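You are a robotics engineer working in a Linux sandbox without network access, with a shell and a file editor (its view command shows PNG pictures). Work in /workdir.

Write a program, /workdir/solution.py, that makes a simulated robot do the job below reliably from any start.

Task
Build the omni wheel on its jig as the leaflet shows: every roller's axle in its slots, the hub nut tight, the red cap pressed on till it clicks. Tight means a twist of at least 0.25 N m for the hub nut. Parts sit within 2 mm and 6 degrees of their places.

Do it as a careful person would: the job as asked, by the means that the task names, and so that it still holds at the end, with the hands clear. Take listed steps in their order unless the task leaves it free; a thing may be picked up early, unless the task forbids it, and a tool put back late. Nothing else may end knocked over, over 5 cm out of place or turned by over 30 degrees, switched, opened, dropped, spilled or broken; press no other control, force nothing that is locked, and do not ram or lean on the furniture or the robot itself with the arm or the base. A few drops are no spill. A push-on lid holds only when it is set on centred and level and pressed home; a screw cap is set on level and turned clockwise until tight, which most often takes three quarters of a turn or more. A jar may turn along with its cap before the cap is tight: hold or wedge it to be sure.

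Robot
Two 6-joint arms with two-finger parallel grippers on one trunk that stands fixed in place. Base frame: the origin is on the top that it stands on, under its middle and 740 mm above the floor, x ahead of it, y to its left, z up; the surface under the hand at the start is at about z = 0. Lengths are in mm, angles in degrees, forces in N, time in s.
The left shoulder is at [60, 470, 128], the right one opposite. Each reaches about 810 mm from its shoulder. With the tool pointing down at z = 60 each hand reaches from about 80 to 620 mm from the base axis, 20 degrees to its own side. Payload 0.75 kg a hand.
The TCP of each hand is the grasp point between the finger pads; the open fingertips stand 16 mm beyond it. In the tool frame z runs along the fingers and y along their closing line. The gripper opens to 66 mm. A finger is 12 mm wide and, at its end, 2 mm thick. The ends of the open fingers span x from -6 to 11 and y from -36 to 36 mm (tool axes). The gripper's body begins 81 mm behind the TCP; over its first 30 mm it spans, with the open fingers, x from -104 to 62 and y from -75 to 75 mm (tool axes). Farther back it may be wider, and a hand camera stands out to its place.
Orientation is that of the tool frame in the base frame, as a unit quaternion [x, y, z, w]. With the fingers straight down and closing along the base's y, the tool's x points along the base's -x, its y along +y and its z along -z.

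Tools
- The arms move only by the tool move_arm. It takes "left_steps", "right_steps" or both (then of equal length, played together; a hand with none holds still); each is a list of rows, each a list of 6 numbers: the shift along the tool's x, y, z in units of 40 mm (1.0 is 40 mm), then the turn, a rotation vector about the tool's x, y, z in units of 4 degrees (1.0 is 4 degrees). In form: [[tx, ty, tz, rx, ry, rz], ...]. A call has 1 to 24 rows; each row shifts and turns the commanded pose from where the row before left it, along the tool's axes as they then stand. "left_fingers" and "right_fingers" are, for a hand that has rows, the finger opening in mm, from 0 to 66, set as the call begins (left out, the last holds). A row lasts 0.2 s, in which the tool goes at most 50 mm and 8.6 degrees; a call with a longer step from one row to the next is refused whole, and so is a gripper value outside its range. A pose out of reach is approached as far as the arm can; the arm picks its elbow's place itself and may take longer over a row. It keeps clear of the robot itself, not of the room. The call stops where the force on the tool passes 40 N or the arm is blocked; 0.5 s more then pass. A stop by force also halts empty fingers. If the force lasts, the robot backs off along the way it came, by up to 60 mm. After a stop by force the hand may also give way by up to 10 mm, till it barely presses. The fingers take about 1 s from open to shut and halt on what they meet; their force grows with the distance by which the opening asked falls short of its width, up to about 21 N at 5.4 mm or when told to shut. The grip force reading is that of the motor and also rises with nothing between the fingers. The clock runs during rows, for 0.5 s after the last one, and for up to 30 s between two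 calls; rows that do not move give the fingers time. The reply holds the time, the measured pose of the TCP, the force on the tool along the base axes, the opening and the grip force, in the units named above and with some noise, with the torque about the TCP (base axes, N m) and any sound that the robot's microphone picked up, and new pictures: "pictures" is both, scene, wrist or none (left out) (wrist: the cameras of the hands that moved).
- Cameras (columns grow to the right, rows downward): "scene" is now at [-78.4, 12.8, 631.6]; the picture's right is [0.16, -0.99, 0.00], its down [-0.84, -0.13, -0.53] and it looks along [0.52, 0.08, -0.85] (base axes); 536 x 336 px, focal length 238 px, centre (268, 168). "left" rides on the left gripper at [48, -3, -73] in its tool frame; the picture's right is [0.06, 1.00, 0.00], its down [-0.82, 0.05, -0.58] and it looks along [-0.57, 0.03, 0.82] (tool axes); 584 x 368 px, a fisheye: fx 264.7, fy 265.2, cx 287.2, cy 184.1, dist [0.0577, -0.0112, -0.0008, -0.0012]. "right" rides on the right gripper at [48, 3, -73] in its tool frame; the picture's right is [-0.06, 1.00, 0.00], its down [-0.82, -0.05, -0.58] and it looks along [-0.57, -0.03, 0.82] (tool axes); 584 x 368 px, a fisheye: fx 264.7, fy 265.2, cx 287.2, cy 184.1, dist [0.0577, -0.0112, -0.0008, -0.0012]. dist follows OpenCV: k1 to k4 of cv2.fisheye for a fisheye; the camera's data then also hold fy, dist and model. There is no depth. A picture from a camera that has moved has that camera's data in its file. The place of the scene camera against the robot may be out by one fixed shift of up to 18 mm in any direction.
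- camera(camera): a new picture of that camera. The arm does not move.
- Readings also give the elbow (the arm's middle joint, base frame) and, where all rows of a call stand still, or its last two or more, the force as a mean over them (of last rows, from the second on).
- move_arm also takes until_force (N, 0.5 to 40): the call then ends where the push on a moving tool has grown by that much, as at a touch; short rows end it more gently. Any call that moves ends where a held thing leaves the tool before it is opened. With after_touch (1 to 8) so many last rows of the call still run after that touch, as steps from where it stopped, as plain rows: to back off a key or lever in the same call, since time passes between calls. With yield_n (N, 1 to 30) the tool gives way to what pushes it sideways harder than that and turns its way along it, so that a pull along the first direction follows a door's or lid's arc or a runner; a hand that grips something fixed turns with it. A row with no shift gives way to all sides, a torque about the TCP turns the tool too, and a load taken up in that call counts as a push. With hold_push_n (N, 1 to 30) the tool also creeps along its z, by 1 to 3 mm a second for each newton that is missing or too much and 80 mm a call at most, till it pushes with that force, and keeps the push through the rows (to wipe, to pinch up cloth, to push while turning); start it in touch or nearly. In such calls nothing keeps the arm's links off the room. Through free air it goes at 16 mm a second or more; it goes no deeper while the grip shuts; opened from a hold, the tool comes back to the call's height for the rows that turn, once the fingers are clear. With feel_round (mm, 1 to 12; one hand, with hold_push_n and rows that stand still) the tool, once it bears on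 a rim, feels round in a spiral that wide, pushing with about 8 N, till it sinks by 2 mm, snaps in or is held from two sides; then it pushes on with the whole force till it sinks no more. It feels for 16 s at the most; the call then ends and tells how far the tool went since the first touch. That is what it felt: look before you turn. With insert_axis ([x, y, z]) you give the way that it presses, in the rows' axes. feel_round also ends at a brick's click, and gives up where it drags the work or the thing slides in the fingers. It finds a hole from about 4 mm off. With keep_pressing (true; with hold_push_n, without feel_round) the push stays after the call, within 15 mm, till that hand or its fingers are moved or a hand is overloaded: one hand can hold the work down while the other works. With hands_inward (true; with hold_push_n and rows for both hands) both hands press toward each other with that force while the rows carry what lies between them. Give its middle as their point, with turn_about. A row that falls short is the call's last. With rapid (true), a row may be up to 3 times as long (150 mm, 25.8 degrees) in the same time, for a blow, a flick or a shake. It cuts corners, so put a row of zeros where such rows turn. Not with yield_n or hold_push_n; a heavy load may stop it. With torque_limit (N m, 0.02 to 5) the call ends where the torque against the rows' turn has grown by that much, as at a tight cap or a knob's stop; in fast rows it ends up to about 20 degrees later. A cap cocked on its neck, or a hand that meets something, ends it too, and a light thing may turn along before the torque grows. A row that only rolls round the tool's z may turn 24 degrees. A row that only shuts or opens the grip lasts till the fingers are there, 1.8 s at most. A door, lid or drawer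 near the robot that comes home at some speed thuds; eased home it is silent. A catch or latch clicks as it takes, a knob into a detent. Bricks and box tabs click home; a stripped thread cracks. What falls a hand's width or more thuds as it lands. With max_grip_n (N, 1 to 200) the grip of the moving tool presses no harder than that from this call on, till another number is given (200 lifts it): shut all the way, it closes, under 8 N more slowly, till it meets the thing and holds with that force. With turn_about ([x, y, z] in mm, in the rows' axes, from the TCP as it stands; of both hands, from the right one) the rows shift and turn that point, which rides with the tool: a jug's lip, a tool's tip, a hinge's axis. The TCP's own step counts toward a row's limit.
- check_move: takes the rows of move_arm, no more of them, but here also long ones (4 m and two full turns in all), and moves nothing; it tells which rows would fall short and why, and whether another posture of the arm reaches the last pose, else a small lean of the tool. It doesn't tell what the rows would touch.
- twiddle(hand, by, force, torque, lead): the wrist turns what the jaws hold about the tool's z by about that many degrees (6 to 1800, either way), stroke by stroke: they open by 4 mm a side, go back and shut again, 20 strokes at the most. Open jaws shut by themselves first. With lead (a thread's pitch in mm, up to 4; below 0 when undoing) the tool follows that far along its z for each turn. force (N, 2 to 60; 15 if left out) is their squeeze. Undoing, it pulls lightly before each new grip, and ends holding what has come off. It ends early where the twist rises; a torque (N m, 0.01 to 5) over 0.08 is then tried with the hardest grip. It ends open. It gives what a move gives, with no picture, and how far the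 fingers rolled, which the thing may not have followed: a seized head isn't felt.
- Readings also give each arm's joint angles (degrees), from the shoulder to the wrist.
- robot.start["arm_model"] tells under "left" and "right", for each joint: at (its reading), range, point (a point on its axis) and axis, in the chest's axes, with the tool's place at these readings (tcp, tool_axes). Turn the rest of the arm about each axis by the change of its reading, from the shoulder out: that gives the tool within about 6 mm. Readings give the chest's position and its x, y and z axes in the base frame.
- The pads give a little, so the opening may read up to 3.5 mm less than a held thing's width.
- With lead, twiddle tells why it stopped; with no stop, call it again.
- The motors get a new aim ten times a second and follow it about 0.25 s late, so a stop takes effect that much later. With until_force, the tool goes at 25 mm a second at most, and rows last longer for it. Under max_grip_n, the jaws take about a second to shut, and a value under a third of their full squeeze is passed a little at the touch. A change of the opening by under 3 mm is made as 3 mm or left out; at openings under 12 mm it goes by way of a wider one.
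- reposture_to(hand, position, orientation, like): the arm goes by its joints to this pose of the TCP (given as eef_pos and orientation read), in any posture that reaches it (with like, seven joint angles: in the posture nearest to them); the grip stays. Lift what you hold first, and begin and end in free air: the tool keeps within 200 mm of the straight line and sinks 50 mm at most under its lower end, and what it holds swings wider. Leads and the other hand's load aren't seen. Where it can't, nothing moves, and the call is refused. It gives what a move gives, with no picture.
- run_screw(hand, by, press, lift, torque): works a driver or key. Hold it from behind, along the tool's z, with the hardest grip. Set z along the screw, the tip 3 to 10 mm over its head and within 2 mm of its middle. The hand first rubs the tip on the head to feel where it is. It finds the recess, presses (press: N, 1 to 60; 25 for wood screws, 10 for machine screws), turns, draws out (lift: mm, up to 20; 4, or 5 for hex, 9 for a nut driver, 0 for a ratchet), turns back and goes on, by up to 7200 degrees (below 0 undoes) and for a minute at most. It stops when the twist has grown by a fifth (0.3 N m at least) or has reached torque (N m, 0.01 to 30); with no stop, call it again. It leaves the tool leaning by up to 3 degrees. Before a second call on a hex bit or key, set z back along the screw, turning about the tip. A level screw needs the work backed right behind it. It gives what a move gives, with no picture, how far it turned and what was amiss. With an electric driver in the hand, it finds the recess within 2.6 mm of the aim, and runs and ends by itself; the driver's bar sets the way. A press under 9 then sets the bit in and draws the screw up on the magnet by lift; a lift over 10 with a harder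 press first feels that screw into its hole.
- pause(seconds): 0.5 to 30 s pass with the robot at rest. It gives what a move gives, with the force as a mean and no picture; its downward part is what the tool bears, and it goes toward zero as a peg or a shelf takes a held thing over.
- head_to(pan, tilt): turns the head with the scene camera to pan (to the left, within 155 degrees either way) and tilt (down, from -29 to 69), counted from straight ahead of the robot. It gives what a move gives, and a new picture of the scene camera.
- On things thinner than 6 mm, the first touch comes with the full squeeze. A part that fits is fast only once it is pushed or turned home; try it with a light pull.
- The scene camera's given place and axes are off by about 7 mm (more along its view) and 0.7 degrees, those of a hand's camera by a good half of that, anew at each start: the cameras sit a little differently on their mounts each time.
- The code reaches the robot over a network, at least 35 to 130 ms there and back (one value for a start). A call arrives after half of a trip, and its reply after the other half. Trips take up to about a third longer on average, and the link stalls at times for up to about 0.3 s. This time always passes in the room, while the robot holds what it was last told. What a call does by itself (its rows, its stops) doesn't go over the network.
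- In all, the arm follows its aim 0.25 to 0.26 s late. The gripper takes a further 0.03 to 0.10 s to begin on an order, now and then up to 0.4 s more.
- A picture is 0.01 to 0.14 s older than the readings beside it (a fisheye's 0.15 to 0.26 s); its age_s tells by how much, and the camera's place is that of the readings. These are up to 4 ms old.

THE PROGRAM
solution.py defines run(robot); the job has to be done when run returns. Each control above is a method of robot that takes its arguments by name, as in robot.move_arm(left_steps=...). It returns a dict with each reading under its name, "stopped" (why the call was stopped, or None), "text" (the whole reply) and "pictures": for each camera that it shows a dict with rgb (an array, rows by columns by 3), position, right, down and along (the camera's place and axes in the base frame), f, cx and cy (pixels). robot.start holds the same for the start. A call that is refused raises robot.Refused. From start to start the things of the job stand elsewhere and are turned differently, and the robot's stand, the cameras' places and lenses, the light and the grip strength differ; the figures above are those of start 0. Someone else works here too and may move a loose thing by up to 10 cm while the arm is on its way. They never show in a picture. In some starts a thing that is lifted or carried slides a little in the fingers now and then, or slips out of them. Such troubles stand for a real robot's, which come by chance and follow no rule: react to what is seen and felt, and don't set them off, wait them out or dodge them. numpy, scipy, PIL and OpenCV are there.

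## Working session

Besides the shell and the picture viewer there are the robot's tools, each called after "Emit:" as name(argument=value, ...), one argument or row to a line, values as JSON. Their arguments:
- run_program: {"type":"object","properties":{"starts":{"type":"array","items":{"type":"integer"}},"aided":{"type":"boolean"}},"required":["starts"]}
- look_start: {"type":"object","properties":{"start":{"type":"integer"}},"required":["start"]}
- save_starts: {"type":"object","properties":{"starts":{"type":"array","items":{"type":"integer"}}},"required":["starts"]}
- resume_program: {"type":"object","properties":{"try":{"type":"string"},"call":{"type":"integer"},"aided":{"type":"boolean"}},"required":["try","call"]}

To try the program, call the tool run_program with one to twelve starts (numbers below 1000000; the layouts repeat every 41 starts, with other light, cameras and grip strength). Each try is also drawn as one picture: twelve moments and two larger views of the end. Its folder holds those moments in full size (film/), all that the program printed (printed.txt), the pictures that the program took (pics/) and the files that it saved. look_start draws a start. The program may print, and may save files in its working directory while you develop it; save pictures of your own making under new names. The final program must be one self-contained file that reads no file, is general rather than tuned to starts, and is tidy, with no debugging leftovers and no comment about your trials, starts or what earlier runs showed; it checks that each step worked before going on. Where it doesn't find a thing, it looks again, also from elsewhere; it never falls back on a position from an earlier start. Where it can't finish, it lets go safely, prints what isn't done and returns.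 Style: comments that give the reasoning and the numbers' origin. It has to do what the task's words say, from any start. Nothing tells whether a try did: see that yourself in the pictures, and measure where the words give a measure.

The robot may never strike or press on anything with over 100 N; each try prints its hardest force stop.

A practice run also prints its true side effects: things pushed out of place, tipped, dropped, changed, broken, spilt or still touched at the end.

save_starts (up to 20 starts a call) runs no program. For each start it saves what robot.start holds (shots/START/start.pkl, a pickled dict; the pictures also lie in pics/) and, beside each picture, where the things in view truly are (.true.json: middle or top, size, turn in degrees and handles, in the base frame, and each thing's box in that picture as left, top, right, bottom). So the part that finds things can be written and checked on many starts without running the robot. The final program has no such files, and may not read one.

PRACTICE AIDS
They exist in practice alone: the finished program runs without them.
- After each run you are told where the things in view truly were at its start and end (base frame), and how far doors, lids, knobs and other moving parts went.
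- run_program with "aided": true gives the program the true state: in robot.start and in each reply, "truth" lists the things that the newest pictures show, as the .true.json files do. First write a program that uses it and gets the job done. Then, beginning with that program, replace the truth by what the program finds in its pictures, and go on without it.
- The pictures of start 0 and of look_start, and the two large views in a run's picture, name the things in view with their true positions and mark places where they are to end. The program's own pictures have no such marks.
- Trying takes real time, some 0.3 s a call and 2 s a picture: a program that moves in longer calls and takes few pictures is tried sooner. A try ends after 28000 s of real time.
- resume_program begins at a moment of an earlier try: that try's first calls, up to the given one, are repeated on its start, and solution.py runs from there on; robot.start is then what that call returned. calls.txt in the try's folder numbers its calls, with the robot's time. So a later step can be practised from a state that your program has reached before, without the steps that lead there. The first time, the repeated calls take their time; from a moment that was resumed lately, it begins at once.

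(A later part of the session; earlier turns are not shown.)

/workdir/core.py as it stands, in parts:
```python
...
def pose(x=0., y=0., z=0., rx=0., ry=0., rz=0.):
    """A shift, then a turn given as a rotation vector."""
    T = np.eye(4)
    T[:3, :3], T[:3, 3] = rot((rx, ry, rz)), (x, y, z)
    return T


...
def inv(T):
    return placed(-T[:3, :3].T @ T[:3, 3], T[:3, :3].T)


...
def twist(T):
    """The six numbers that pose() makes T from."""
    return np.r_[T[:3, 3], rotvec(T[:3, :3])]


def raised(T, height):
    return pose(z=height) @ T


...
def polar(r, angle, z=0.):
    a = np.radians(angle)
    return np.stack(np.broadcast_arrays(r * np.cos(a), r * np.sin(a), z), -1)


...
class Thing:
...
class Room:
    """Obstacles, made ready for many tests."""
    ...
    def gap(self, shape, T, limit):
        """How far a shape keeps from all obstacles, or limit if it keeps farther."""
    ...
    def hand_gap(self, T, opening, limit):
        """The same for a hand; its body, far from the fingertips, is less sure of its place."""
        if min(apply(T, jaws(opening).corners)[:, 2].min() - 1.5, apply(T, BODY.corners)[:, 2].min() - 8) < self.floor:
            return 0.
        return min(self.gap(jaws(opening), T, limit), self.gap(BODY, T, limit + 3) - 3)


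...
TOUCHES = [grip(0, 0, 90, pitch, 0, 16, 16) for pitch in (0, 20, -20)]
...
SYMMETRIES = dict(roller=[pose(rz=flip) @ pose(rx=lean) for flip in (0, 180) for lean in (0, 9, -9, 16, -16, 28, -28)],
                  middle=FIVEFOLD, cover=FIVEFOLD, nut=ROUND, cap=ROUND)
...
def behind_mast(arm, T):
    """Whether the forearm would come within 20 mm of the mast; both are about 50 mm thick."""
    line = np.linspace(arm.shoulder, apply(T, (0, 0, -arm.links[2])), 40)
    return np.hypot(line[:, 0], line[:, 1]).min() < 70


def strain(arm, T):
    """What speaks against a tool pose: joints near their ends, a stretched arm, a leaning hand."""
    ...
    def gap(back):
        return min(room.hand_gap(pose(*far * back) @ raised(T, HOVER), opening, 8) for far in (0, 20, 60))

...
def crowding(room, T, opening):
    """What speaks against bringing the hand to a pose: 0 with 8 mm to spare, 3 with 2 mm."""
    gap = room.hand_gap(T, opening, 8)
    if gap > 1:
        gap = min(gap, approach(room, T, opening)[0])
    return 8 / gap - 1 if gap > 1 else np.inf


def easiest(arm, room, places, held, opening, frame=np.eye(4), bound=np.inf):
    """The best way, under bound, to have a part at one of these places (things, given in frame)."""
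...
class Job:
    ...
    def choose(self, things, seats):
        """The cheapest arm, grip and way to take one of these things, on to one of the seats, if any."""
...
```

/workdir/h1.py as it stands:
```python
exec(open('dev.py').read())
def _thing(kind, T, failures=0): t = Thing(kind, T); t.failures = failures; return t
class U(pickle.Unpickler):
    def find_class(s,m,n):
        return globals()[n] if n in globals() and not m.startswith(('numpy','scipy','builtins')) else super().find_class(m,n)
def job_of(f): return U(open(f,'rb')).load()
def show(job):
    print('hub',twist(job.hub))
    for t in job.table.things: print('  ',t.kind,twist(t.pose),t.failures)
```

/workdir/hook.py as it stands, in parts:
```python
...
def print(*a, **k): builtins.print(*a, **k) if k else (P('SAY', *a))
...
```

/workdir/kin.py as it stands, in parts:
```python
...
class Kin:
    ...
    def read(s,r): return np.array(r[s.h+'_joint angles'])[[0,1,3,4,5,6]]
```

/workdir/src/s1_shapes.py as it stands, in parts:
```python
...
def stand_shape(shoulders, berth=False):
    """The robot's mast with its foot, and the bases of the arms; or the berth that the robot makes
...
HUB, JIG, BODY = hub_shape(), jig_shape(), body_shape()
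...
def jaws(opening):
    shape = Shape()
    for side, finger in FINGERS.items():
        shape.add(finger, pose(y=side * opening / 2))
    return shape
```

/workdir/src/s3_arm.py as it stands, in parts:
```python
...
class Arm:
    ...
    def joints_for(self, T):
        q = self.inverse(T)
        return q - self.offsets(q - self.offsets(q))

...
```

```bash
cd /workdir && cat src/s3_arm.py src/s4_see.py
```

```text
# ---------------------------------------------------------------------------------------------
# The arms
# ---------------------------------------------------------------------------------------------

SIDES = ('left', 'right')
OPEN = 66.


class Calibration:
    """A Kalman filter for what the readings don't tell.

    For each arm: six joint offsets, the sag of three joints under their load, and the camera's
    error on its mount (six numbers). Then the hub's x, y and heading, which both arms see.
    """

    def __init__(self):
        self.forget()

    def forget(self):
        arm = [1, 1, 1, 2, 2, 2] + [.5, .5, 1] + [3, 3, 4, .3, .3, .3]      # the task's error figures
        self.state = np.zeros(33)
        self.spread = np.diag(np.array(2 * arm + [30, 30, 10]) ** 2.)

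    def of(self, side):
        return self.state[15 * SIDES.index(side):][:15]

    @property
    def hub(self):
        return pose(*self.state[30:32], rz=self.state[32])

    def learn(self, misfit, noise):
        """Take in a measurement: misfit() is zero, give or take noise, at the true state."""
        before = self.state.copy()
        for _ in range(2):
            here, value = self.state.copy(), misfit()
            J = np.zeros((len(value), len(here)))
            for k, step in enumerate(np.eye(len(here)) * .01):
                self.state = here + step
                J[:, k] = (misfit() - value) * 100
            value = value + J @ (before - here)
            weight = np.linalg.inv(J @ self.spread @ J.T + noise)
            if value @ weight @ value > 60:     # far beyond chance for six numbers: a false fit
                self.state = before
                return False
            gain = self.spread @ J.T @ weight
            self.state = before - gain @ value
        self.spread = self.spread - gain @ J @ self.spread
        return True

    def loosen(self):
        """After a touch: the hub has 3 degrees of play on its jig, and the joints shift a little."""
        self.spread += np.diag(np.array(2 * ([.04] * 6 + [0] * 9) + [.2, .2, 2]) ** 2)


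class Arm:
    """One arm. Poses here are those where the tool truly is, as far as the calibration knows.

    Its joints q are: waist, the upper arm's lean from upright, the elbow's bend, forearm roll,
    wrist bend, wrist roll.
    """

    # The joints' ranges in arm_model, less a margin; the elbow stays well short of straight.
    LOWEST = np.array([-170, -85, 22, -120, 12, -170])
    HIGHEST = np.array([170, 78, 160, 120, 122, 170])
    # How far off a joint comes to rest after a small move, as measured.
    SCATTER = np.array([.07, .2, .25, .1, .13, .15])

    def __init__(self, robot, side, calibration):
        self.robot, self.side, self.calibration = robot, side, calibration
        model = robot.start['arm_model'][side]
        shoulder, elbow, wrist = np.array(model['point'])[[1, 3, 5]]
        self.shoulder = shoulder + robot.start['chest position']
        self.links = np.linalg.norm([elbow - shoulder, wrist - elbow, model['tcp'] - wrist], axis=1)
        self.clicked = False                    # whether a click has been heard
        self.note(robot.start)
        self.mount = inv(self.forward(self.q)) @ Picture(robot.start['pictures'][side]).given
        self.aim = self.q.copy()                # the joints of the commanded pose
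        self.bias = np.zeros((2, 6))            # what has been learnt on top of play()
        self.lately = np.zeros((2, 6))          # and on top of that, from the last moves at this spot
        self.lost = False                       # whether a stop has left the commanded pose unknown
        self.squeezing = False                  # whether the fingers are told to shut
        self.load = None                        # the thing in the fingers
        self.held = None                        # its pose in the tool's frame
        self.grip = None                        # and how it was taken

    def forward(self, q):
        upper, fore, hand = self.links
        return (pose(*self.shoulder, rz=q[0]) @ pose(ry=q[1]) @ pose(z=upper, ry=q[2]) @ pose(z=fore, rz=q[3])
                @ pose(ry=q[4]) @ pose(z=hand, rz=q[5]))

    def inverse(self, T):
        upper, fore, hand = self.links
        w = T[:3, 3] - hand * T[:3, 2] - self.shoulder
        bend = np.arccos(np.clip((w @ w - upper ** 2 - fore ** 2) / (2 * upper * fore), -1, 1))
        lean = np.arctan2(np.hypot(*w[:2]), w[2]) - np.arctan2(fore * np.sin(bend), upper + fore * np.cos(bend))
        q = np.degrees([np.arctan2(w[1], w[0]), lean, bend])
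        R = (rot((0, 0, q[0])) @ rot((0, q[1] + q[2], 0))).T @ T[:3, :3]
        return np.r_[q, np.degrees([np.arctan2(R[1, 2], R[0, 2]), np.arccos(np.clip(R[2, 2], -1, 1)),
                                    np.arctan2(R[2, 1], -R[2, 0])])]

    @staticmethod
    def loads(q):
        """The weight's leverage on shoulder, elbow and wrist; about 1 when stretched out level."""
        upper, fore, hand = np.sin(np.radians([q[1], q[1] + q[2], q[1] + q[2] + q[4]]))
        return np.array([(upper + fore) / 2, fore, hand])

    def offsets(self, q):
        numbers = self.calibration.of(self.side)
        shoulder, elbow, wrist = numbers[6:9] * self.loads(q)
        return numbers[:6] + (0, shoulder, elbow, 0, wrist, 0)

    def tool_at(self, q):
        return self.forward(q + self.offsets(q))

    def joints_for(self, T):
        q = self.inverse(T)
        return q - self.offsets(q - self.offsets(q))

    @property
    def tool(self):
        return self.tool_at(self.q)

    @property
    def camera(self):
        """The camera's pose in the tool's frame."""
        return self.mount @ pose(*self.calibration.of(self.side)[9:])

    def slack(self, T):
        """How many degrees the joints have to spare at a pose; below 0 it is out of reach."""
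        q = self.joints_for(T)
        return min((q - self.LOWEST).min(), (self.HIGHEST - q).min())

    def play(self, q):
        """Command less reading, for a joint that last moved down (row 0) or up (row 1). Measured
        on slow ramps; the shoulder's friction grows with its load."""
        load = self.loads(q)[0]
        return self.bias + [[-.15, -.35 - 2.7 * load, -.7, -.13, -.25, -.25],
                            [.15, .5 - 1.1 * load, 0., .13, .2, .25]]

    def note(self, reply):
        self.reply = reply
        self.q = self.inverse(placed(reply[self.side + '_eef_pos'],
                                     Rotation.from_quat(reply[self.side + '_orientation']).as_matrix()))
        self.opening = reply[self.side + '_grip_width']
        self.clicked |= any(sound in str(reply.get('heard')) for sound in ('snap', 'click'))
        return reply

    def send(self, aims, fingers=None, **options):
        """Command a run of joint angles, one row each, or more where a row's limits ask for it."""
        rows = []
        for aim in aims:
            step = twist(inv(self.forward(self.aim)) @ self.forward(aim))
            way = abs(aim - self.aim)
            n = way[5] / 22 if not way[:5].any() else max(np.linalg.norm(step[:3]) / 45, np.linalg.norm(step[3:]) / 8)
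            for q in np.linspace(self.aim, aim, int(n) + 2)[1:]:
                step = twist(inv(self.forward(self.aim)) @ self.forward(q))
                rows.append((step / (40, 40, 40, 4, 4, 4)).round(7).tolist())
                self.aim = q
        if fingers is not None:
            options[self.side + '_fingers'], self.squeezing = float(fingers), fingers < 8
        for first in range(0, len(rows), 24):
            options[self.side + '_steps'] = rows[first:first + 24]
            reply = self.note(self.robot.move_arm(**options))
            if reply['stopped'] or 'out of reach' in reply['text']:
                self.lost = True
                self.aim = self.q + self.play(self.q).mean(0)
                raise Trouble(f"the {self.side} arm was stopped: {reply['stopped'] or 'it can get no farther'}")
        return self.reply

    def follow(self, path, free=True, **options):
        """Go through a run of joint angles. Each joint is commanded beyond its goal by the play
        that its friction takes up in the direction it is going. A joint left so creeps on; so in
        free air the command at last goes back into the middle of the play."""
        start, lead, aims = self.q, self.aim - self.q, []
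        if abs(path[-1] - start).max() > 3:
            self.lately *= 0
        for before, q in zip([start, *path], path):
            down, up = self.play(q) + self.lately
            lead = np.where(q > before + 1e-4, up, np.where(q < before - 1e-4, down, lead))
            aims.append(q + lead)
        if free:
            aims += [aims[-1], q + self.play(q).mean(0)]
        self.send(aims, **options)
        if free:
            for k, miss in enumerate(np.clip(q - self.q, -.5, .5)):
                rising = int(q[k] > before[k])
                if (q[k] - start[k]) * (q[k] - before[k]) > 1e-8:
                    self.lately[rising, k] += .6 * miss
                    if abs(q[k] - start[k]) > .3:
                        self.bias[rising, k] += .1 * miss
                        self.bias[:, k] += .07 * miss
                elif q[k] == start[k] and abs(miss) > .1:       # it slid by itself: its play lies elsewhere
                    self.bias[:, k] += .4 * miss
        return self.reply

    def glide(self, goal, pace=6., **options):
        """Move straight to a pose at pace mm a row, slowing down at the end."""
        start = self.tool
        shift, turn = goal[:3, 3] - start[:3, 3], rotvec(goal[:3, :3] @ start[:3, :3].T)
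        n = int(np.ceil(max(np.linalg.norm(shift) / pace, np.linalg.norm(turn) / min(pace, 5), 1)))
        shares = np.r_[np.arange(1, n) / n, 1 - .3 / n, 1]
        return self.follow([self.joints_for(placed(start[:3, 3] + s * shift, rot(s * turn) @ start[:3, :3]))
                            for s in shares], **options)

    def correction(self, goal, allowed, point):
        """The joint move that should leave the least error at a point of the tool, and the error
        now; errors count in units of allowed (x, y, z and turns, base axes). A joint that moves
        comes to rest a little off, so it is used only where it does more good than harm."""
        def error(q):
            T = self.tool_at(q)
            return np.r_[apply(goal, point) - apply(T, point), rotvec(goal[:3, :3] @ T[:3, :3].T)] / allowed

        now = error(self.q)
        J = np.array([now - error(self.q + step) for step in np.eye(6) * .01]).T * 100
        harm = ((J * self.SCATTER) ** 2).sum(0)
        best, least = np.zeros(6), now @ now
        for choice in range(1, 64):
            used = (choice >> np.arange(6) & 1).astype(bool)
            move = np.linalg.solve(J[:, used].T @ J[:, used] + .02 * np.eye(used.sum()), J[:, used].T @ now)
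            left = ((now - J[:, used] @ move) ** 2).sum() + harm[used].sum()
            if left < least:
                best, least = np.zeros(6), left
                best[used] = move
        return best, now

    def settle(self, goal, allowed, point=FINGERTIP, tries=6):
        """Work the error of a point of the tool down to what is allowed."""
        for _ in range(tries):
            move, error = self.correction(goal, np.array(allowed, float), point)
            if abs(error).max() < 1 or not move.any():
                break
            self.follow([self.q + move])

    def lever(self, point):
        """How far a point of the tool sinks for a degree of the shoulder."""
        return np.radians(np.hypot(*(apply(self.tool, point) - self.shoulder)[:2]))

    def swung(self, T, height, point=FINGERTIP):
        """A pose as it is when the shoulder alone has raised a point of it by height."""
        q = self.joints_for(T)
        q[1] -= height / np.radians(np.hypot(*(apply(T, point) - self.shoulder)[:2]))
        return self.tool_at(q)

    def sink(self, z, point=FINGERTIP):
        """Lower a point of the tool to a height by the shoulder alone. The other joints stay
        stuck in their friction meanwhile, so it does not wander sideways."""
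        left, stuck = apply(self.tool, point)[2] - z, 0
        for n in range(4):
            if left < .8 or stuck == 2:
                break
            way = max(left - 1.5, left / 2) if n == 0 else left     # the first move may overshoot
            shares = np.linspace(0, 1, int(way / 2) + 2)[1:]
            self.follow([self.q + (0, s * way / self.lever(point), 0, 0, 0, 0) for s in shares])
            before, left = left, apply(self.tool, point)[2] - z
            stuck += before - left < way / 3
        return left

    def relax(self):
        """Stop pressing on whatever the hand touches."""
        self.send([self.q + self.play(self.q).mean(0)])

    def roll(self, angle):
        """Turn the hand about its own axis; gives the twist that it then feels, in N m."""
        return abs(self.send([self.aim + (0, 0, 0, 0, 0, angle)])[self.side + '_wrist_torque'][2])

    def resync(self):
        """In free air: give the robot a commanded pose that is known again."""
        T = self.forward(self.aim)
        self.note(self.robot.reposture_to(hand=self.side, position=T[:3, 3].tolist(),
                                          orientation=Rotation.from_matrix(T[:3, :3]).as_quat().tolist()))
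        self.lost = False

    def set_fingers(self, opening, **options):
        return self.send([self.aim], opening, **options)

    def look(self):
        """A picture from the hand's camera, with the fingers marked as in the way."""
        data = self.robot.camera(camera=self.side)['pictures'][self.side]
        picture = Picture(data, self.tool @ self.camera)
        picture.blockers.append((jaws(self.opening), self.tool, 1.))
        return picture

    def learn_from(self, picture, fit, expected, which=range(6)):
        """Calibrate on a thing whose true pose is expected(), in those of its six numbers that count."""
        seen, which = inv(picture.camera) @ fit.pose, list(which)
        noise = fit.spread + np.diag([.4, .4, .4, .15, .15, .15]) ** 2      # what the arm model leaves over
        known = self.calibration.learn(lambda: twist(inv(expected()) @ self.tool @ self.camera @ seen)[which],
                                       noise[np.ix_(which, which)])
        picture.move_to(self.tool @ self.camera)
        fit.pose = picture.camera @ seen
        return known

    def find_fingers(self):
        """Calibrate the camera's place on its mount, from the open fingers over the table."""
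        picture, shape, tool = self.look(), jaws(self.opening), self.tool
        picture.blockers.clear()
        fits = [picture.fit(shape, picture.slide(shape, pose(*depth * picture.camera[:3, 2]) @ tool, 20),
                            (4, 4, 4, .7, .7, .7), prior=tool) for depth in range(-9, 10, 3)]

        def merit(fit):
            """A finger's hollow has edges too, but only the true ones have the bright table beside them."""
            beside = [(x, m * (self.opening / 2 - 2), 16) for x in (0, 4, 8) for m in (1, -1)]
            return fit.score + picture.colours(apply(fit.pose, beside)).mean(1).min() / 500

        best = max(fits, key=merit)
        return best.score > .6 and self.learn_from(picture, best, lambda: self.tool)


# ---------------------------------------------------------------------------------------------
# Finding things
# ---------------------------------------------------------------------------------------------

AREA = (-90, 680), (-640, 640)      # x and y of the table, as far as a hand can pick from it
CELL = 2.                           # mm a pixel, in the views from above

# How a kind looks. rest: its origin's height when it lies on the table; plane: the height of the
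# outline that is searched for; turns: those to try; face: points on its upper faces; colour: the
# measured ranges, widened, of brightness against the table, red over green and blue over green;
# doubt: how far a fit may move it; least: the score that true fits reach and false ones don't.
Looks = namedtuple('Looks', 'rest plane turns face colour doubt least')
ARMS = np.r_[polar(32, FIVE + 36), polar(54, FIVE + 36)]
LOOKS = dict(
    leaflet=Looks(0, 0, (), None, None, (12, 12, 3, 1, 1, 3), .7),
    hub=Looks(0, HUB_TOP, range(0, 72, 6), level(-ARMS, HUB_TOP),
              ((0, 1), (.8, 1.2), (.8, 1.3)), (10, 10, 8, 2, 2, 8), .65),
    rack=Looks(0, 20, range(0, 180, 3), np.array([(x, y, 20) for x in range(-112, 113, 25) for y in (-27, 27)]),
               ((.7, 9), (.85, 1.2), (.8, 1.2)), (8, 8, 3, 1, 1, 3), .7),
    middle=Looks(0, 27, range(0, 72, 6), level(ARMS, 27), ((.4, 2), (1.2, 9), (0, .9)), (6, 6, 3, 2, 2, 8), .65),
    cover=Looks(0, 8, range(0, 72, 6), level(ARMS, 8), ((.3, 2), (0, .9), (1.3, 9)), (6, 6, 3, 2, 2, 8), .65),
    nut=Looks(0, 12, [0], polar(12, range(0, 360, 45), 12),
              ((.65, 9), (.88, 1.15), (.8, 1.2)), (6, 6, 3, 2, 2, .01), .7),
    roller=Looks(12.5, 12.5, range(0, 180, 15), np.array([(x, y, 8) for x in (-12, -4, 4, 12) for y in (-3, 3)]),
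                 ((0, .72), (.8, 1.2), (.8, 1.2)), (6, 6, 3, .01, 4, 12), .72),
    cap=Looks(0, 11, [0], polar(3, range(0, 360, 90), 13), ((.3, 2), (1.6, 9), (.8, 1.3)), (6, 6, 3, 2, 2, .01), .55))


def coloured(picture, kind, T, blockers=()):
    """Whether a thing at T would be in view and have its kind's colour."""
    face = apply(T, LOOKS[kind].face)
    around = level(T[:3, 3] + polar(SHAPES[kind].radius + 12, range(0, 360, 15)), 0)
    red, green, blue = colour = np.median(picture.colours(face), 0)
    seen = colour.mean() / np.percentile(picture.colours(around).mean(1), 80), red / green, blue / green
    return (all(low < value < high for value, (low, high) in zip(seen, LOOKS[kind].colour))
            and picture.shows(face, blockers).mean() > .35)


@cache
def templates(kind):
    """A kind's outline from straight above, as a grain kernel for each of its turns."""
    shape, looks, eye = SHAPES[kind], LOOKS[kind], np.array([0, 0, 5000.])
    edges = shape.edges(eye)
    edges = edges[(abs(edges[:, 2] + looks.rest - looks.plane) < 3) & (abs(edges[:, 5]) < .5)]
    edges = edges[~shape.hides(edges[:, :3], eye)]
    half = int(np.hypot(edges[:, 0], edges[:, 1]).max() / CELL) + 1
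    kernels = np.zeros((len(looks.turns), 2 * half + 1, 2 * half + 1, 2), np.float32)
    for kernel, turn in zip(kernels, looks.turns):
        u, v = np.round(apply(pose(rz=turn), edges[:, :3])[:, :2].T / CELL).astype(int) + half
        np.add.at(kernel, (v, u), doubled(apply(pose(rz=turn + 90), edges[:, 3:])[:, :2]) / len(edges))
    return kernels


def candidates(picture, kind, most, blockers=(), base=0.):
    """The poses, on a level at height base, at which the view from above looks most like a kind."""
    looks, eye = LOOKS[kind], picture.camera[:3, 3]
    span = 1.4 * (eye[2] - base)                # beyond 55 degrees from straight down it is too skewed
    xs, ys = (np.arange(max(low, at - span), min(high, at + span), CELL) for (low, high), at in zip(AREA, eye))
    points = np.stack(np.broadcast_arrays(xs, ys[:, None], base + looks.plane), -1)
    view = cv2.remap(picture.linear, picture.pixels(points).astype(np.float32), None, cv2.INTER_LINEAR)
    coarse = points[1::3, 1::3]
    shown = picture.shows(coarse.reshape(-1, 3)).reshape(coarse.shape[:2]).astype(np.float32)
    grain = grain_of(view) * cv2.resize(shown, view.shape[1::-1])[..., None]
    match = np.array([sum(cv2.filter2D(grain[..., k], -1, kernel[..., k], borderType=cv2.BORDER_CONSTANT)
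                          for k in (0, 1)) for kernel in templates(kind)])
    best = match.max(0)
    rows, columns = np.nonzero((best == cv2.dilate(best, np.ones((7, 7)))) & (best > .2))
    peaks = sorted(zip(rows, columns), key=lambda peak: -best[peak])[:400]
    poses = (pose(xs[u], ys[v], base + looks.rest, rz=looks.turns[match[:, v, u].argmax()]) for v, u in peaks)
    return list(islice((T for T in poses if coloured(picture, kind, T, blockers)), most))


def grounded(picture, T, z):
    """A pose moved along the line of sight to height z, and set level."""
    eye, sight = picture.camera[:3, 3], T[:3, 3] - picture.camera[:3, 3]
    return pose(*eye + sight * (z - eye[2]) / sight[2], rz=heading(T))


def recognise(picture, kind, seeds, blockers=(), credit=0., **options):
    """The true fits of a kind that come from these first guesses, the best first."""
    looks = LOOKS[kind]
    fits = [picture.fit(SHAPES[kind], T, looks.doubt, blockers=blockers, **options) for T in seeds]
    return sorted((fit for fit in fits if fit.score > looks.least - credit and fit.count > 50
                   and (looks.colour is None or coloured(picture, kind, fit.pose, blockers))), key=lambda f: -f.score)


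def find_hub(picture):
    """The hub repeats every 72 degrees; its jig tells these turns apart."""
    return recognise(picture, 'hub', [T @ pose(rz=turn) for T in candidates(picture, 'hub', 3) for turn in FIVE])


def find_leaflet(picture):
    """It stands at the table's far side, facing the robot."""
    guesses = (pose(x, y, rz=turn) for x in range(380, 600, 50) for y in range(-200, 201, 80) for turn in (-8, 8))
    seeds = [grounded(picture, picture.slide(SHAPES['leaflet'], T, 24), 0) for T in guesses]
    return recognise(picture, 'leaflet', seeds, widths=(8, 6, 4, 2.5, 1.5, 1, .8))


class Thing:
    def __init__(self, kind, T):
        self.kind, self.shape, self.pose = kind, SHAPES[kind], T
        self.failures = 0                       # tries to take it
        self.misses = 0                         # pictures in a row that should have shown it
        self.seen_from = np.inf                 # how far off the camera was that placed it


class Table:
    """Where things stand: the robot's own stand, the wheel as far as it is built, and the rest."""

    def __init__(self, calibration, shoulders):
        self.calibration = calibration
        self.stand, self.berth = stand_shape(shoulders), stand_shape(shoulders, berth=True)
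        self.things = []                        # in the base frame
        self.built = []                         # in the hub's frame

    def of(self, *kinds):
        return [thing for thing in self.things if thing.kind in kinds]

    def wheel(self, without=None):
        """Only the hub and the plates give it edges: the jig and the small parts have play."""
        shape = Shape().add(HUB, pose()).add(JIG, pose(), edges=False)
        for part in self.built:
            if part is not without:
                shape.add(part.shape, part.pose, edges=part.kind in ('middle', 'cover'))
        return shape

    def obstacles(self, but=None):
        """What a hand has to keep clear of."""
        return ([(self.berth, pose()), (self.wheel(), self.calibration.hub)]
                + [(thing.shape, thing.pose) for thing in self.things if thing is not but])

    def blockers(self, thing_kind):
        """What may hide a kind. The leaflet is grown the most, for it has pictures of all the parts."""
        large = self.of(*{'leaflet', 'rack', 'middle', 'cover'} - {thing_kind})
        return ([(self.stand, pose(), 0), (self.wheel(), self.calibration.hub, 0)]
                + [(thing.shape, thing.pose, 12 * (thing.kind == 'leaflet')) for thing in large])

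    def merge(self, kind, fits, picture):
        """Take in the fits of one picture, and give the things that they are of."""
        seen = []
        spacing = max(24, SHAPES[kind].radius)  # no two of a kind lie closer than this
        for fit in fits:
            same = [thing for thing in self.of(kind) if apart(thing.pose, fit.pose) < spacing]
            if not same:
                same = [Thing(kind, fit.pose)]
                self.things += same
            if any(thing in seen for thing in same):
                continue
            thing = min(same, key=lambda thing: apart(thing.pose, fit.pose))
            seen.append(thing)
            # From afar a place is up to 10 mm out; that must not spoil one measured from near by.
            distance = np.linalg.norm((fit.pose - picture.camera)[:3, 3])
            if distance < max(230, 1.1 * thing.seen_from) or apart(thing.pose, fit.pose) > 12:
                turns = dict(roller=(0, 180), rack=(0, 180), middle=FIVE, cover=FIVE).get(kind, [0])
                turn = min(turns, key=lambda t: abs(wrap(heading(fit.pose) + t - heading(thing.pose))))
                thing.pose, thing.seen_from = fit.pose @ pose(rz=turn), distance
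        return seen

    def buried(self, kind, T, blockers):
        """Whether a thing at T would be inside something else. Only the wheel's place is sure."""
        skin = apply(inv(self.calibration.hub) @ T, SHAPES[kind].skin)
        return (self.wheel().distance(skin).min() < -4
                or any(shape.distance(apply(inv(at) @ T, LOOKS[kind].face)).min() < 0 for shape, at, _ in blockers))

    def spot(self, picture, kinds, sought=None):
        """Bring the table up to date from a hand's picture, which may be meant to show one thing.
        Of the parts, only these kinds are loose."""
        for kind in ('leaflet', 'rack', 'middle', 'cover', 'nut', 'roller', 'cap'):     # the large hide the small
            looks, blockers, fits = LOOKS[kind], self.blockers(kind), []
            for thing in self.of(kind):         # where a thing is known to be, a poorer fit will do
                T = thing.pose
                T = T if T[2, 3] > 30 else pose(*T[:2, 3], looks.rest, rz=heading(T))
                seeds = [T, picture.slide(thing.shape, T, 12, blockers)]
                fits += recognise(picture, kind, seeds, blockers, credit=.1 * (kind in kinds), prior=T)
            if kind in kinds:
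                seeds = candidates(picture, kind, 16 if kind == 'roller' else 3, blockers)
                # A thing that is half hidden, or at the picture's rim, shows too little to be placed.
                fits += [fit for fit in recognise(picture, kind, seeds, blockers)
                         if np.sqrt(fit.spread[:2, :2].trace()) < 5 and not self.buried(kind, fit.pose, blockers)
                         and picture.shows(apply(fit.pose, looks.face), blockers).mean() > .65]
            seen = self.merge(kind, sorted(fits, key=lambda fit: -fit.score), picture)
            for thing in self.of(kind) if kind in kinds else ():
                in_view = thing is sought or (apart(thing.pose, picture.camera) < picture.camera[2, 3]
                                              and picture.shows(apply(thing.pose, looks.face), blockers).all())
                thing.misses = 0 if thing in seen else thing.misses + in_view
                if thing.misses > 1 or self.buried(kind, thing.pose, blockers):
                    self.things.remove(thing)
```

```bash
cd /workdir && cat src/s0_head.py; sed -n '/^def stand_shape/,$p' src/s1_shapes.py; ls runs/030_start46 | head -50
```

```text
"""Build the omni wheel on its jig.

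The leaflet's order: five rollers into the hub plate, the middle plate, five rollers into that,
the cover plate, the hub nut, the red cap.

The arms' readings are several millimetres and degrees off, and an axle's slot forgives less than
2 mm. So every part has an edge model, which is fitted to the pictures of the hand cameras: that
calibrates each arm, measures how a part lies in the fingers, aims it, and checks it afterwards.

Lengths are in mm, angles in degrees; a pose is a 4 x 4 matrix.
"""
from collections import namedtuple
from contextlib import suppress
from functools import cache
from itertools import islice

import cv2
import numpy as np
from scipy.spatial import ConvexHull
from scipy.spatial.transform import Rotation


class Trouble(Exception):
    """A step did not work out."""


# ---------------------------------------------------------------------------------------------
# Poses
# ---------------------------------------------------------------------------------------------

def rot(vector):
    return cv2.Rodrigues(np.radians(np.asarray(vector, float)))[0]


def rotvec(matrix):
    return np.degrees(Rotation.from_matrix(matrix).as_rotvec())


def pose(x=0., y=0., z=0., rx=0., ry=0., rz=0.):
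    """A shift, then a turn given as a rotation vector."""
    T = np.eye(4)
    T[:3, :3], T[:3, 3] = rot((rx, ry, rz)), (x, y, z)
    return T


def placed(point, matrix):
    T = np.eye(4)
    T[:3, :3], T[:3, 3] = matrix, point
    return T


def inv(T):
    return placed(-T[:3, :3].T @ T[:3, 3], T[:3, :3].T)


def apply(T, points):
    return np.asarray(points, float) @ T[:3, :3].T + T[:3, 3]


def twist(T):
    """The six numbers that pose() makes T from."""
    return np.r_[T[:3, 3], rotvec(T[:3, :3])]


def raised(T, height):
    return pose(z=height) @ T


def heading(T):
    return np.degrees(np.arctan2(T[1, 0], T[0, 0]))


def tilt(T):
    return np.degrees(np.arccos(np.clip(T[2, 2], -1, 1)))


def apart(A, B):
    """The level distance between two poses."""
    return np.hypot(*(A[:2, 3] - B[:2, 3]))


def wrap(angle, period=360):
    return (angle + period / 2) % period - period / 2


def polar(r, angle, z=0.):
    a = np.radians(angle)
    return np.stack(np.broadcast_arrays(r * np.cos(a), r * np.sin(a), z), -1)


def level(points, z):
    points = np.array(points, float)
    return np.c_[points[:, :2], np.full(len(points), z)]


def orthonormal(columns):
    u, _, v = np.linalg.svd(np.array(columns, float).T)
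    return u @ v


def stand_shape(shoulders, berth=False):
    """The robot's mast with its foot, and the bases of the arms; or the berth that the robot makes
    its hands give them, as check_move tells it."""
    shape, base = Shape(), Shape()
    shape.lathe(np.array([(53, 0), (53, 45), (38, 105)]) + (3 * berth, 0))
    shape.lathe(np.array([(22, 105), (22, 450)]) + (5 * berth, 0))
    base.lathe(np.array([(100, 0), (100, 75)]) + (20 * berth, 0))
    for x, y, _ in shoulders:
        shape.add(base, pose(x, y))
    return shape


HUB, JIG, BODY = hub_shape(), jig_shape(), body_shape()
SHAPES = dict(roller=roller_shape(), middle=middle_shape(), cover=cover_shape(), nut=nut_shape(), cap=cap_shape(),
              rack=rack_shape(), leaflet=leaflet_shape(), hub=Shape().add(HUB, pose()).add(JIG, pose()))
FINGERS = {side: finger_shape(side) for side in (1, -1)}
FINGERTIP = np.array([3.6, 0, 16])              # between the fingertips, in the tool's frame


@cache
def jaws(opening):
    shape = Shape()
    for side, finger in FINGERS.items():
        shape.add(finger, pose(y=side * opening / 2))
    return shape


calls.txt
film
film.png
job381.pkl
job385.pkl
job388.pkl
job390.pkl
job393.pkl
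job395.pkl
job398.pkl
job400.pkl
job403.pkl
job405.pkl
job408.pkl
job410.pkl
job413.pkl
job415.pkl
job418.pkl
job420.pkl
job423.pkl
job425.pkl
job428.pkl
job434.pkl
log.pkl
out.txt
pics
printed.txt
solution.py
```

```bash
cd /workdir && ls runs/030_start46/pics | head -20; cat > t1.py <<'EOF'
exec(open('h1.py').read())
job = job_of('runs/030_start46/job388.pkl'); show(job)
job.table.berth = stand_shape([a.shoulder for a in job.arms], True)
thing = [t for t in job.table.things if t.kind=='roller' and t.pose[0,3]<60][0]
room = job.room(thing)
print('gap to stand', Room([(job.table.stand, pose())],0).gap(thing.shape, thing.pose, 30))
for side in (1,-1):
    print(side, room.gap(thing.shape, raised(thing.pose @ pose(y=9 * side), 5), 15), (thing.pose @ pose(y=9*side))[:3,3])
side = max((1, -1), key=lambda m: room.gap(thing.shape, raised(thing.pose @ pose(y=9 * m), 5), 15))
top = pose(y=-4 * side, z=13.5)
for arm in job.arms:
  for grip in TOUCHES:
    for turn in SYMMETRIES['roller']:
        T = thing.pose @ top @ turn @ inv(grip.held)
        s = strain(arm, T); 
        print(arm.side, round(s,2), round(room.hand_gap(T, 16, 8),1), arm.joints_for(T).round(), behind_mast(arm,T))
EOF
python3 t1.py | awk 'NR<12 || $2!="inf"'
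```

```text
424_right.json
424_right.png
429_left.json
429_left.png
432_left.json
432_left.png
434_left.json
434_left.png
437_left.json
437_left.png
439_left.json
439_left.png
442_left.json
442_left.png
445_left.json
445_left.png
448_left.json
448_left.png
450_left.json
450_left.png
hub [ 252.62   48.63    0.     -0.     -0.   -179.77]
   leaflet [446.86  47.88   0.7   -0.01  -0.05  -1.32] 0
   rack [ 291.04 -121.47   -0.19    0.47    0.3     0.02] 0
   rack [293.08 217.51   0.11  -0.26  -0.21   0.14] 0
   nut [ 366.02 -225.4    -2.95    0.87    0.94   -0.  ] 0
   cap [397.8  301.17   0.96  -0.53  -0.01  -0.  ] 0
   cover [ 180.41 -323.32    0.4     0.03    0.1    60.75] 0
   roller [ 44.6   51.41  13.62  -0.19   0.14 106.34] 1
gap to stand -1.040554
1 -12.57114 [35.96 48.87 13.62]
-1 4.605236 [53.24 53.94 13.62]
left 0.68 -19.5 [-90.  30.  91.  -8.  57.  83.] False
left 0.98 -18.8 [-86.  30.  92. -16.  56.  92.] False
left 1.49 -16.8 [-80.  30.  95. -31.  57. 107.] False
left 0.39 -4.8 [-89.  30.  91.  -8.  57. -96.] False
left 0.66 -0.1 [-85.  30.  93. -16.  56. -87.] False
left 1.13 -2.2 [-79.  31.  95. -31.  57. -72.] False
left 1.7 -45.0 [-109.   45.   74.   32.   84.   50.] False
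left 0.64 -19.5 [-90.  30.  90.  -6.  58.  82.] False
left 2.17 -46.1 [-112.   51.   69.   39.   93.   46.] False
left 0.81 0.4 [-83.  30.  94. -22.  56. -82.] False
left 0.47 -3.3 [-88.  30.  92. -10.  57. -93.] False
left 1.18 -4.2 [-79.  31.  95. -33.  57. -71.] False
left 0.21 -9.3 [ -91.   31.   90.   -2.   59. -102.] False
left 1.47 -10.4 [-76.  32.  96. -41.  59. -63.] False
left 1.98 -18.3 [-71.  36.  97. -53.  65. -50.] False
left 1.15 -18.5 [-84.  30.  93. -21.  56.  97.] False
left 1.53 -15.0 [-80.  31.  95. -33.  57. 108.] False
left 0.77 -19.5 [-89.  30.  91. -10.  57.  86.] False
left 1.83 -0.0 [-77.  32.  96. -41.  59. 116.] False
left 0.47 -19.5 [-92.  31.  89.  -2.  59.  77.] False
left 2.33 0.7 [-72.  36.  97. -53.  65. 129.] False
left 1.54 -44.2 [-108.   44.   75.   32.   84. -130.] False
left 2.03 -47.2 [-111.   50.   70.   39.   93. -133.] False
left 0.36 -5.1 [-89.  30.  91.  -7.  58. -97.] False
right 0.87 -18.8 [  86.   53.   51.   17.   82. -110.] False
right 1.7 -16.8 [  81.   58.   45.   28.   89. -115.] False
right 0.5 -4.8 [87. 51. 53. 11. 78. 72.] False
right 0.77 -0.1 [85. 54. 50. 17. 82. 69.] False
right 1.72 -2.2 [81. 59. 44. 28. 89. 65.] False
right 1.59 -45.0 [106.  49.  66. -36.  70. -72.] False
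right 2.05 -46.1 [109.  52.  67. -48.  74. -63.] False
right 0.93 0.4 [83. 55. 48. 21. 84. 67.] False
right 0.58 -3.3 [87. 52. 52. 13. 79. 71.] False
right 1.82 -4.2 [81. 59. 44. 28. 90. 65.] False
right 2.59 -10.4 [79. 63. 39. 34. 95. 63.] False
right 4.64 -18.3 [ 76.  70.  31.  44. 103.  63.] False
right 1.03 -18.5 [  84.   55.   49.   21.   84. -112.] False
right 1.81 -15.0 [  81.   58.   45.   28.   90. -115.] False
right 0.66 -19.5 [  87.   52.   53.   13.   79. -108.] False
right 2.57 -0.0 [  79.   62.   41.   34.   94. -116.] False
right 4.41 0.7 [  76.   69.   33.   44.  103. -116.] False
right 1.65 -44.2 [105.  49.  66. -36.  70. 107.] False
right 2.15 -47.2 [109.  51.  67. -48.  74. 116.] False
right 0.46 -5.1 [88. 51. 54. 10. 78. 73.] False
```

```bash
cd /workdir && cat > t1.py <<'EOF'
exec(open('h1.py').read())
job = job_of('runs/030_start46/job388.pkl')
job.table.berth = stand_shape([a.shoulder for a in job.arms], True)
thing = [t for t in job.table.things if t.kind=='roller' and t.pose[0,3]<60][0]
room = job.room(thing)
side=-1
top = pose(y=-4 * side, z=13.5)
for name, base, grips in (('touch', top, TOUCHES), ('ends', pose(), [grip(5, 0, 90, 0, 50, 62, 60, 3), grip(2, 0, 90, 0, 50, 60, 60, 3)])):
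 for arm in job.arms:
  for gi, g in enumerate(grips):
   for flip in (0,180):
    for lean in (0,16,-16,28,-28,40,-40,50,-50):
        T = thing.pose @ base @ pose(rz=flip) @ pose(rx=lean) @ inv(g.held)
        s = strain(arm, T)
        hg = room.hand_gap(T, g.before, 8)
        if s < 99 and hg > -3: print(name, arm.side, gi, flip, lean, 'strain', round(s,2), 'gap', round(hg,1), 'jaws', round(room.gap(jaws(g.before), T, 8),1), 'body', round(room.gap(BODY, T, 11)-3,1), 'crowd', round(crowding(room,T,g.before),1), arm.joints_for(T).round())
EOF
python3 t1.py; sed -n '/^def finger_shape/,/^def stand_shape/p' src/s1_shapes.py
```

```text
touch left 0 0 40 strain 2.0 gap 0.2 jaws 0.2 body 8.0 crowd inf [-75.  33.  97. -45.  61. 121.]
touch left 0 0 50 strain 2.42 gap 0.8 jaws 0.8 body 8.0 crowd inf [-71.  36.  97. -54.  66. 131.]
touch left 0 180 -16 strain 0.66 gap -0.1 jaws -0.1 body 0.1 crowd inf [-85.  30.  93. -16.  56. -87.]
touch left 0 180 -28 strain 1.13 gap -2.2 jaws 0.6 body -2.2 crowd inf [-79.  31.  95. -31.  57. -72.]
touch left 1 0 -40 strain 2.65 gap 0.0 jaws -35.5 body -20.5 crowd inf [-114.   58.   64.   46.  102.   45.]
touch left 1 0 -50 strain 3.05 gap 0.0 jaws -38.7 body -20.5 crowd inf [-115.   64.   60.   51.  109.   44.]
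touch left 1 180 0 strain 0.81 gap 0.4 jaws 0.4 body 5.0 crowd inf [-83.  30.  94. -22.  56. -82.]
touch left 1 180 -40 strain 2.48 gap 0.0 jaws 2.1 body -14.1 crowd inf [-67.  42.  97. -62.  73. -40.]
touch left 1 180 -50 strain 2.89 gap 0.0 jaws 2.7 body -39.4 crowd inf [-65.  47.  96. -68.  80. -34.]
touch left 2 0 16 strain 1.83 gap -0.0 jaws -0.0 body 1.0 crowd inf [-77.  32.  96. -41.  59. 116.]
touch left 2 0 28 strain 2.33 gap 0.7 jaws 0.7 body 8.0 crowd inf [-72.  36.  97. -53.  65. 129.]
touch left 2 0 50 strain 3.25 gap 0.0 jaws 2.3 body -33.3 crowd inf [-65.  46.  96. -68.  80. 145.]
touch left 2 180 -40 strain 0.81 gap 0.4 jaws 0.4 body 5.0 crowd inf [-83.  30.  94. -22.  56. -82.]
touch left 2 180 50 strain 2.91 gap 0.0 jaws -36.4 body -20.5 crowd inf [-115.   63.   61.   52.  109. -135.]
touch right 0 0 40 strain 3.02 gap 0.2 jaws 0.2 body 8.0 crowd inf [  78.   64.   38.   37.   97. -117.]
touch right 0 0 50 strain 4.86 gap 0.8 jaws 0.8 body 8.0 crowd inf [  76.   70.   31.   46.  104. -116.]
touch right 0 180 -16 strain 0.77 gap -0.1 jaws -0.1 body 0.1 crowd inf [85. 54. 50. 17. 82. 69.]
touch right 0 180 -28 strain 1.72 gap -2.2 jaws 0.6 body -2.2 crowd inf [81. 59. 44. 28. 89. 65.]
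touch right 1 0 -40 strain 2.52 gap 0.0 jaws -35.5 body -20.5 crowd inf [112.  56.  67. -59.  79. -56.]
touch right 1 0 -50 strain 2.91 gap 0.0 jaws -38.7 body -20.5 crowd inf [114.  61.  66. -66.  84. -51.]
touch right 1 180 0 strain 0.93 gap 0.4 jaws 0.4 body 5.0 crowd inf [83. 55. 48. 21. 84. 67.]
touch right 2 0 16 strain 2.57 gap -0.0 jaws -0.0 body 1.0 crowd inf [  79.   62.   41.   34.   94. -116.]
touch right 2 0 28 strain 4.41 gap 0.7 jaws 0.7 body 8.0 crowd inf [  76.   69.   33.   44.  103. -116.]
touch right 2 180 -40 strain 0.93 gap 0.4 jaws 0.4 body 5.0 crowd inf [83. 55. 48. 21. 84. 67.]
touch right 2 180 50 strain 3.05 gap 0.0 jaws -36.4 body -20.5 crowd inf [114.  60.  66. -67.  85. 128.]
ends left 0 0 -50 strain 2.25 gap 0.0 jaws -32.5 body -22.3 crowd inf [-111.   53.   70.   41.   92.   45.]
ends left 0 180 -50 strain 2.07 gap 0.0 jaws -5.4 body -15.7 crowd inf [-70.  39.  97. -55.  65. -46.]
ends left 1 0 -50 strain 2.25 gap 0.0 jaws -34.0 body -22.9 crowd inf [-112.   53.   70.   40.   92.   45.]
ends left 1 180 -50 strain 2.07 gap 0.0 jaws -3.0 body -17.3 crowd inf [-70.  39.  97. -55.  65. -46.]
ends right 0 0 -50 strain 2.13 gap 0.0 jaws -32.5 body -22.3 crowd inf [109.  54.  67. -51.  72. -61.]
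ends right 0 180 -50 strain 5.24 gap 0.0 jaws -5.4 body -15.7 crowd inf [ 75.  73.  31.  45. 103.  62.]
ends right 1 0 -50 strain 2.13 gap 0.0 jaws -34.0 body -22.9 crowd inf [109.  54.  67. -51.  73. -61.]
ends right 1 180 -50 strain 5.39 gap 0.0 jaws -3.0 body -17.3 crowd inf [ 75.  73.  30.  45. 104.  63.]
def finger_shape(side):
    """A finger in the tool's frame, as it stands when the hand is shut."""
    shape, mirror = Shape(), np.array([1, side, 1])
    near, far, outer = (8.7, 0, 16), (-1.5, 0, 16), (8.7, .55, 16)
    knee, back, bulge = (18.5, 4, -33.9), (-19.7, 4.45, -40.9), (19, 21.35, -33.9)
    for points in ((back, far, near, knee), (outer, bulge), ((-13.3, 6.1, -43.9), (3.1, 1.3, -.9))):
        shape.line(np.array(points) * mirror)
    shape.solid(np.array([near, far, outer, (-1.5, 2, 16), knee, back, bulge, (-19.7, 24, -40.9)]) * mirror)
    side_view = (18.5, -34), (25, -41), (27, -47), (25, -53), (19, -56), (19, -81), (-24, -81), (-24, -45)
    shape.solid(np.array([(x, y, z) for x, z in side_view for y in (4.5, min(27, 4.5 - z / 2))]) * mirror)
    return shape


def body_shape():
    """The gripper's body, as the other hand's camera shows it: a cross within the task's figures."""
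    shape = Shape()
    shape.prism([(m * x, n * y) for x, y in ((37, 15), (26, 75)) for m in (1, -1) for n in (1, -1)], -108, -72)
    shape.box((26, 64), (-13, 13), (-100, -70))         # the fisheye camera
    shape.box((-106, -26), (-27, 27), (-140, -93))      # a housing on the other side
    shape.lathe([(48, -235), (48, -108)])               # the wrist
    return shape


def stand_shape(shoulders, berth=False):
```

View /workdir/runs/030_start46/pics/432_left.png

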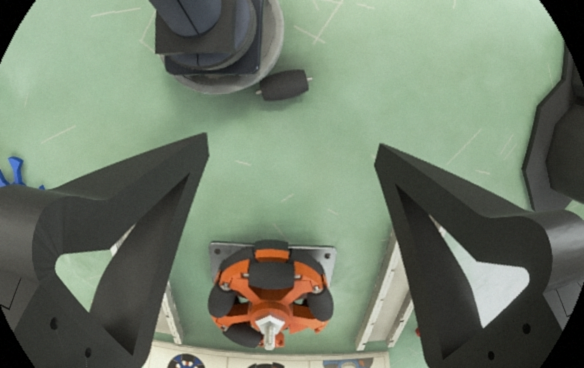

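```bash
cd /workdir && sed -n '/^def roller_shape/,/^def /p' src/s1_shapes.py; cat > t1.py <<'EOF'
exec(open('h1.py').read())
job = job_of('runs/030_start46/job388.pkl')
job.table.berth = stand_shape([a.shoulder for a in job.arms], True)
thing = [t for t in job.table.things if t.kind=='roller' and t.pose[0,3]<60][0]
TT = [grip(0, 0, 90, pitch, 0, 9, 9) for pitch in (0, 20, -20)]
for P0 in [thing.pose, pose(*polar(66,49,12.5), rz=139), pose(*polar(66,10,12.5), rz=100), pose(*polar(70,-20,12.5), rz=20), pose(*polar(80,30,12.5), rz=30), pose(*polar(72,70,12.5), rz=160), pose(*polar(78,0,12.5), rz=90), pose(*polar(90,0,12.5), rz=90), pose(*polar(100,40,12.5), rz=130)]:
  thing.pose = P0
  room = job.room(thing)
  c = job.choose([thing], [])
  print('pose', twist(P0), 'choice', c and (c[0].side, round(c[2].cost,1)))
  side = max((1, -1), key=lambda m: room.gap(thing.shape, raised(thing.pose @ pose(y=9 * m), 5), 15))
  for dy in (-4,0):
   for dx in (0, 10, -10):
    top = pose(x=dx, y=dy * side, z=13.5-abs(dx)/10)
    way, arm, g = min(((easiest(arm, room, [Thing(thing.kind, thing.pose @ top)], g.held, g.before), arm, g) for arm in job.arms for g in TT), key=lambda o: o[0].cost)
    print('   ', dx, dy, round(way.cost,1), arm.side)
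EOF
python3 t1.py
```

```text
def roller_shape():
    """A roller about its middle, with the axle along x."""
    shape = Shape(1.5)
    t = np.linspace(-1, 1, 7)
    shape.lathe(np.c_[12.48 - 2.84 * t ** 2 - .46 * t ** 4, 19.87 * t])
    for m in (1, -1):
        shape.arc(9.18, m * 19.87)
        shape.arc(5.37, m * 19.87)              # the bright washer
        shape.lathe([(1.95, m * 19.87), (1.95, m * 25)])
        shape.arc(1.95, m * 25)
    return Shape().add(shape, pose(ry=90))


def nut_shape():
pose [ 44.6   51.41  13.62  -0.19   0.14 106.34] choice None
    0 -4 4.2 left
    10 -4 1.1 left
    -10 -4 inf left
    0 0 1.6 left
    10 0 0.8 left
    -10 0 4.5 left
pose [ 43.3   49.81  12.5    0.     0.   139.  ] choice ('left', np.float64(1.2))
    0 -4 4.3 left
    10 -4 3.0 left
    -10 -4 4.0 left
    0 0 1.4 left
    10 0 1.1 left
    -10 0 1.3 left
pose [ 65.    11.46  12.5    0.     0.   100.  ] choice None
    0 -4 3.5 left
    10 -4 3.3 right
    -10 -4 3.5 right
    0 0 1.9 right
    10 0 2.0 right
    -10 0 2.0 right
pose [ 65.78 -23.94  12.5    0.     0.    20.  ] choice None
    0 -4 2.7 right
    10 -4 1.2 right
    -10 -4 inf left
    0 0 2.0 right
    10 0 1.0 right
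    -10 0 7.2 right
pose [69.28 40.   12.5   0.    0.   30.  ] choice ('left', np.float64(1.8))
    0 -4 2.7 right
    10 -4 2.7 right
    -10 -4 5.0 right
    0 0 2.7 left
    10 0 2.2 left
    -10 0 8.9 right
pose [ 24.63  67.66  12.5    0.     0.   160.  ] choice ('left', np.float64(2.0))
    0 -4 1.0 left
    10 -4 1.0 left
    -10 -4 1.2 left
    0 0 0.9 left
    10 0 0.9 left
    -10 0 0.9 left
pose [78.   0.  12.5  0.   0.  90. ] choice ('left', np.float64(5.7))
    0 -4 0.7 left
    10 -4 0.7 left
    -10 -4 0.7 left
    0 0 0.7 left
    10 0 0.7 left
    -10 0 0.7 left
pose [90.   0.  12.5  0.   0.  90. ] choice ('left', np.float64(1.8))
    0 -4 0.3 left
    10 -4 0.3 left
    -10 -4 0.3 left
    0 0 0.3 left
    10 0 0.3 left
    -10 0 0.3 left
pose [ 76.6   64.28  12.5    0.     0.   130.  ] choice ('left', np.float64(0.9))
    0 -4 0.2 left
    10 -4 0.3 left
    -10 -4 0.3 left
    0 0 0.2 left
    10 0 0.4 left
    -10 0 0.4 left
```

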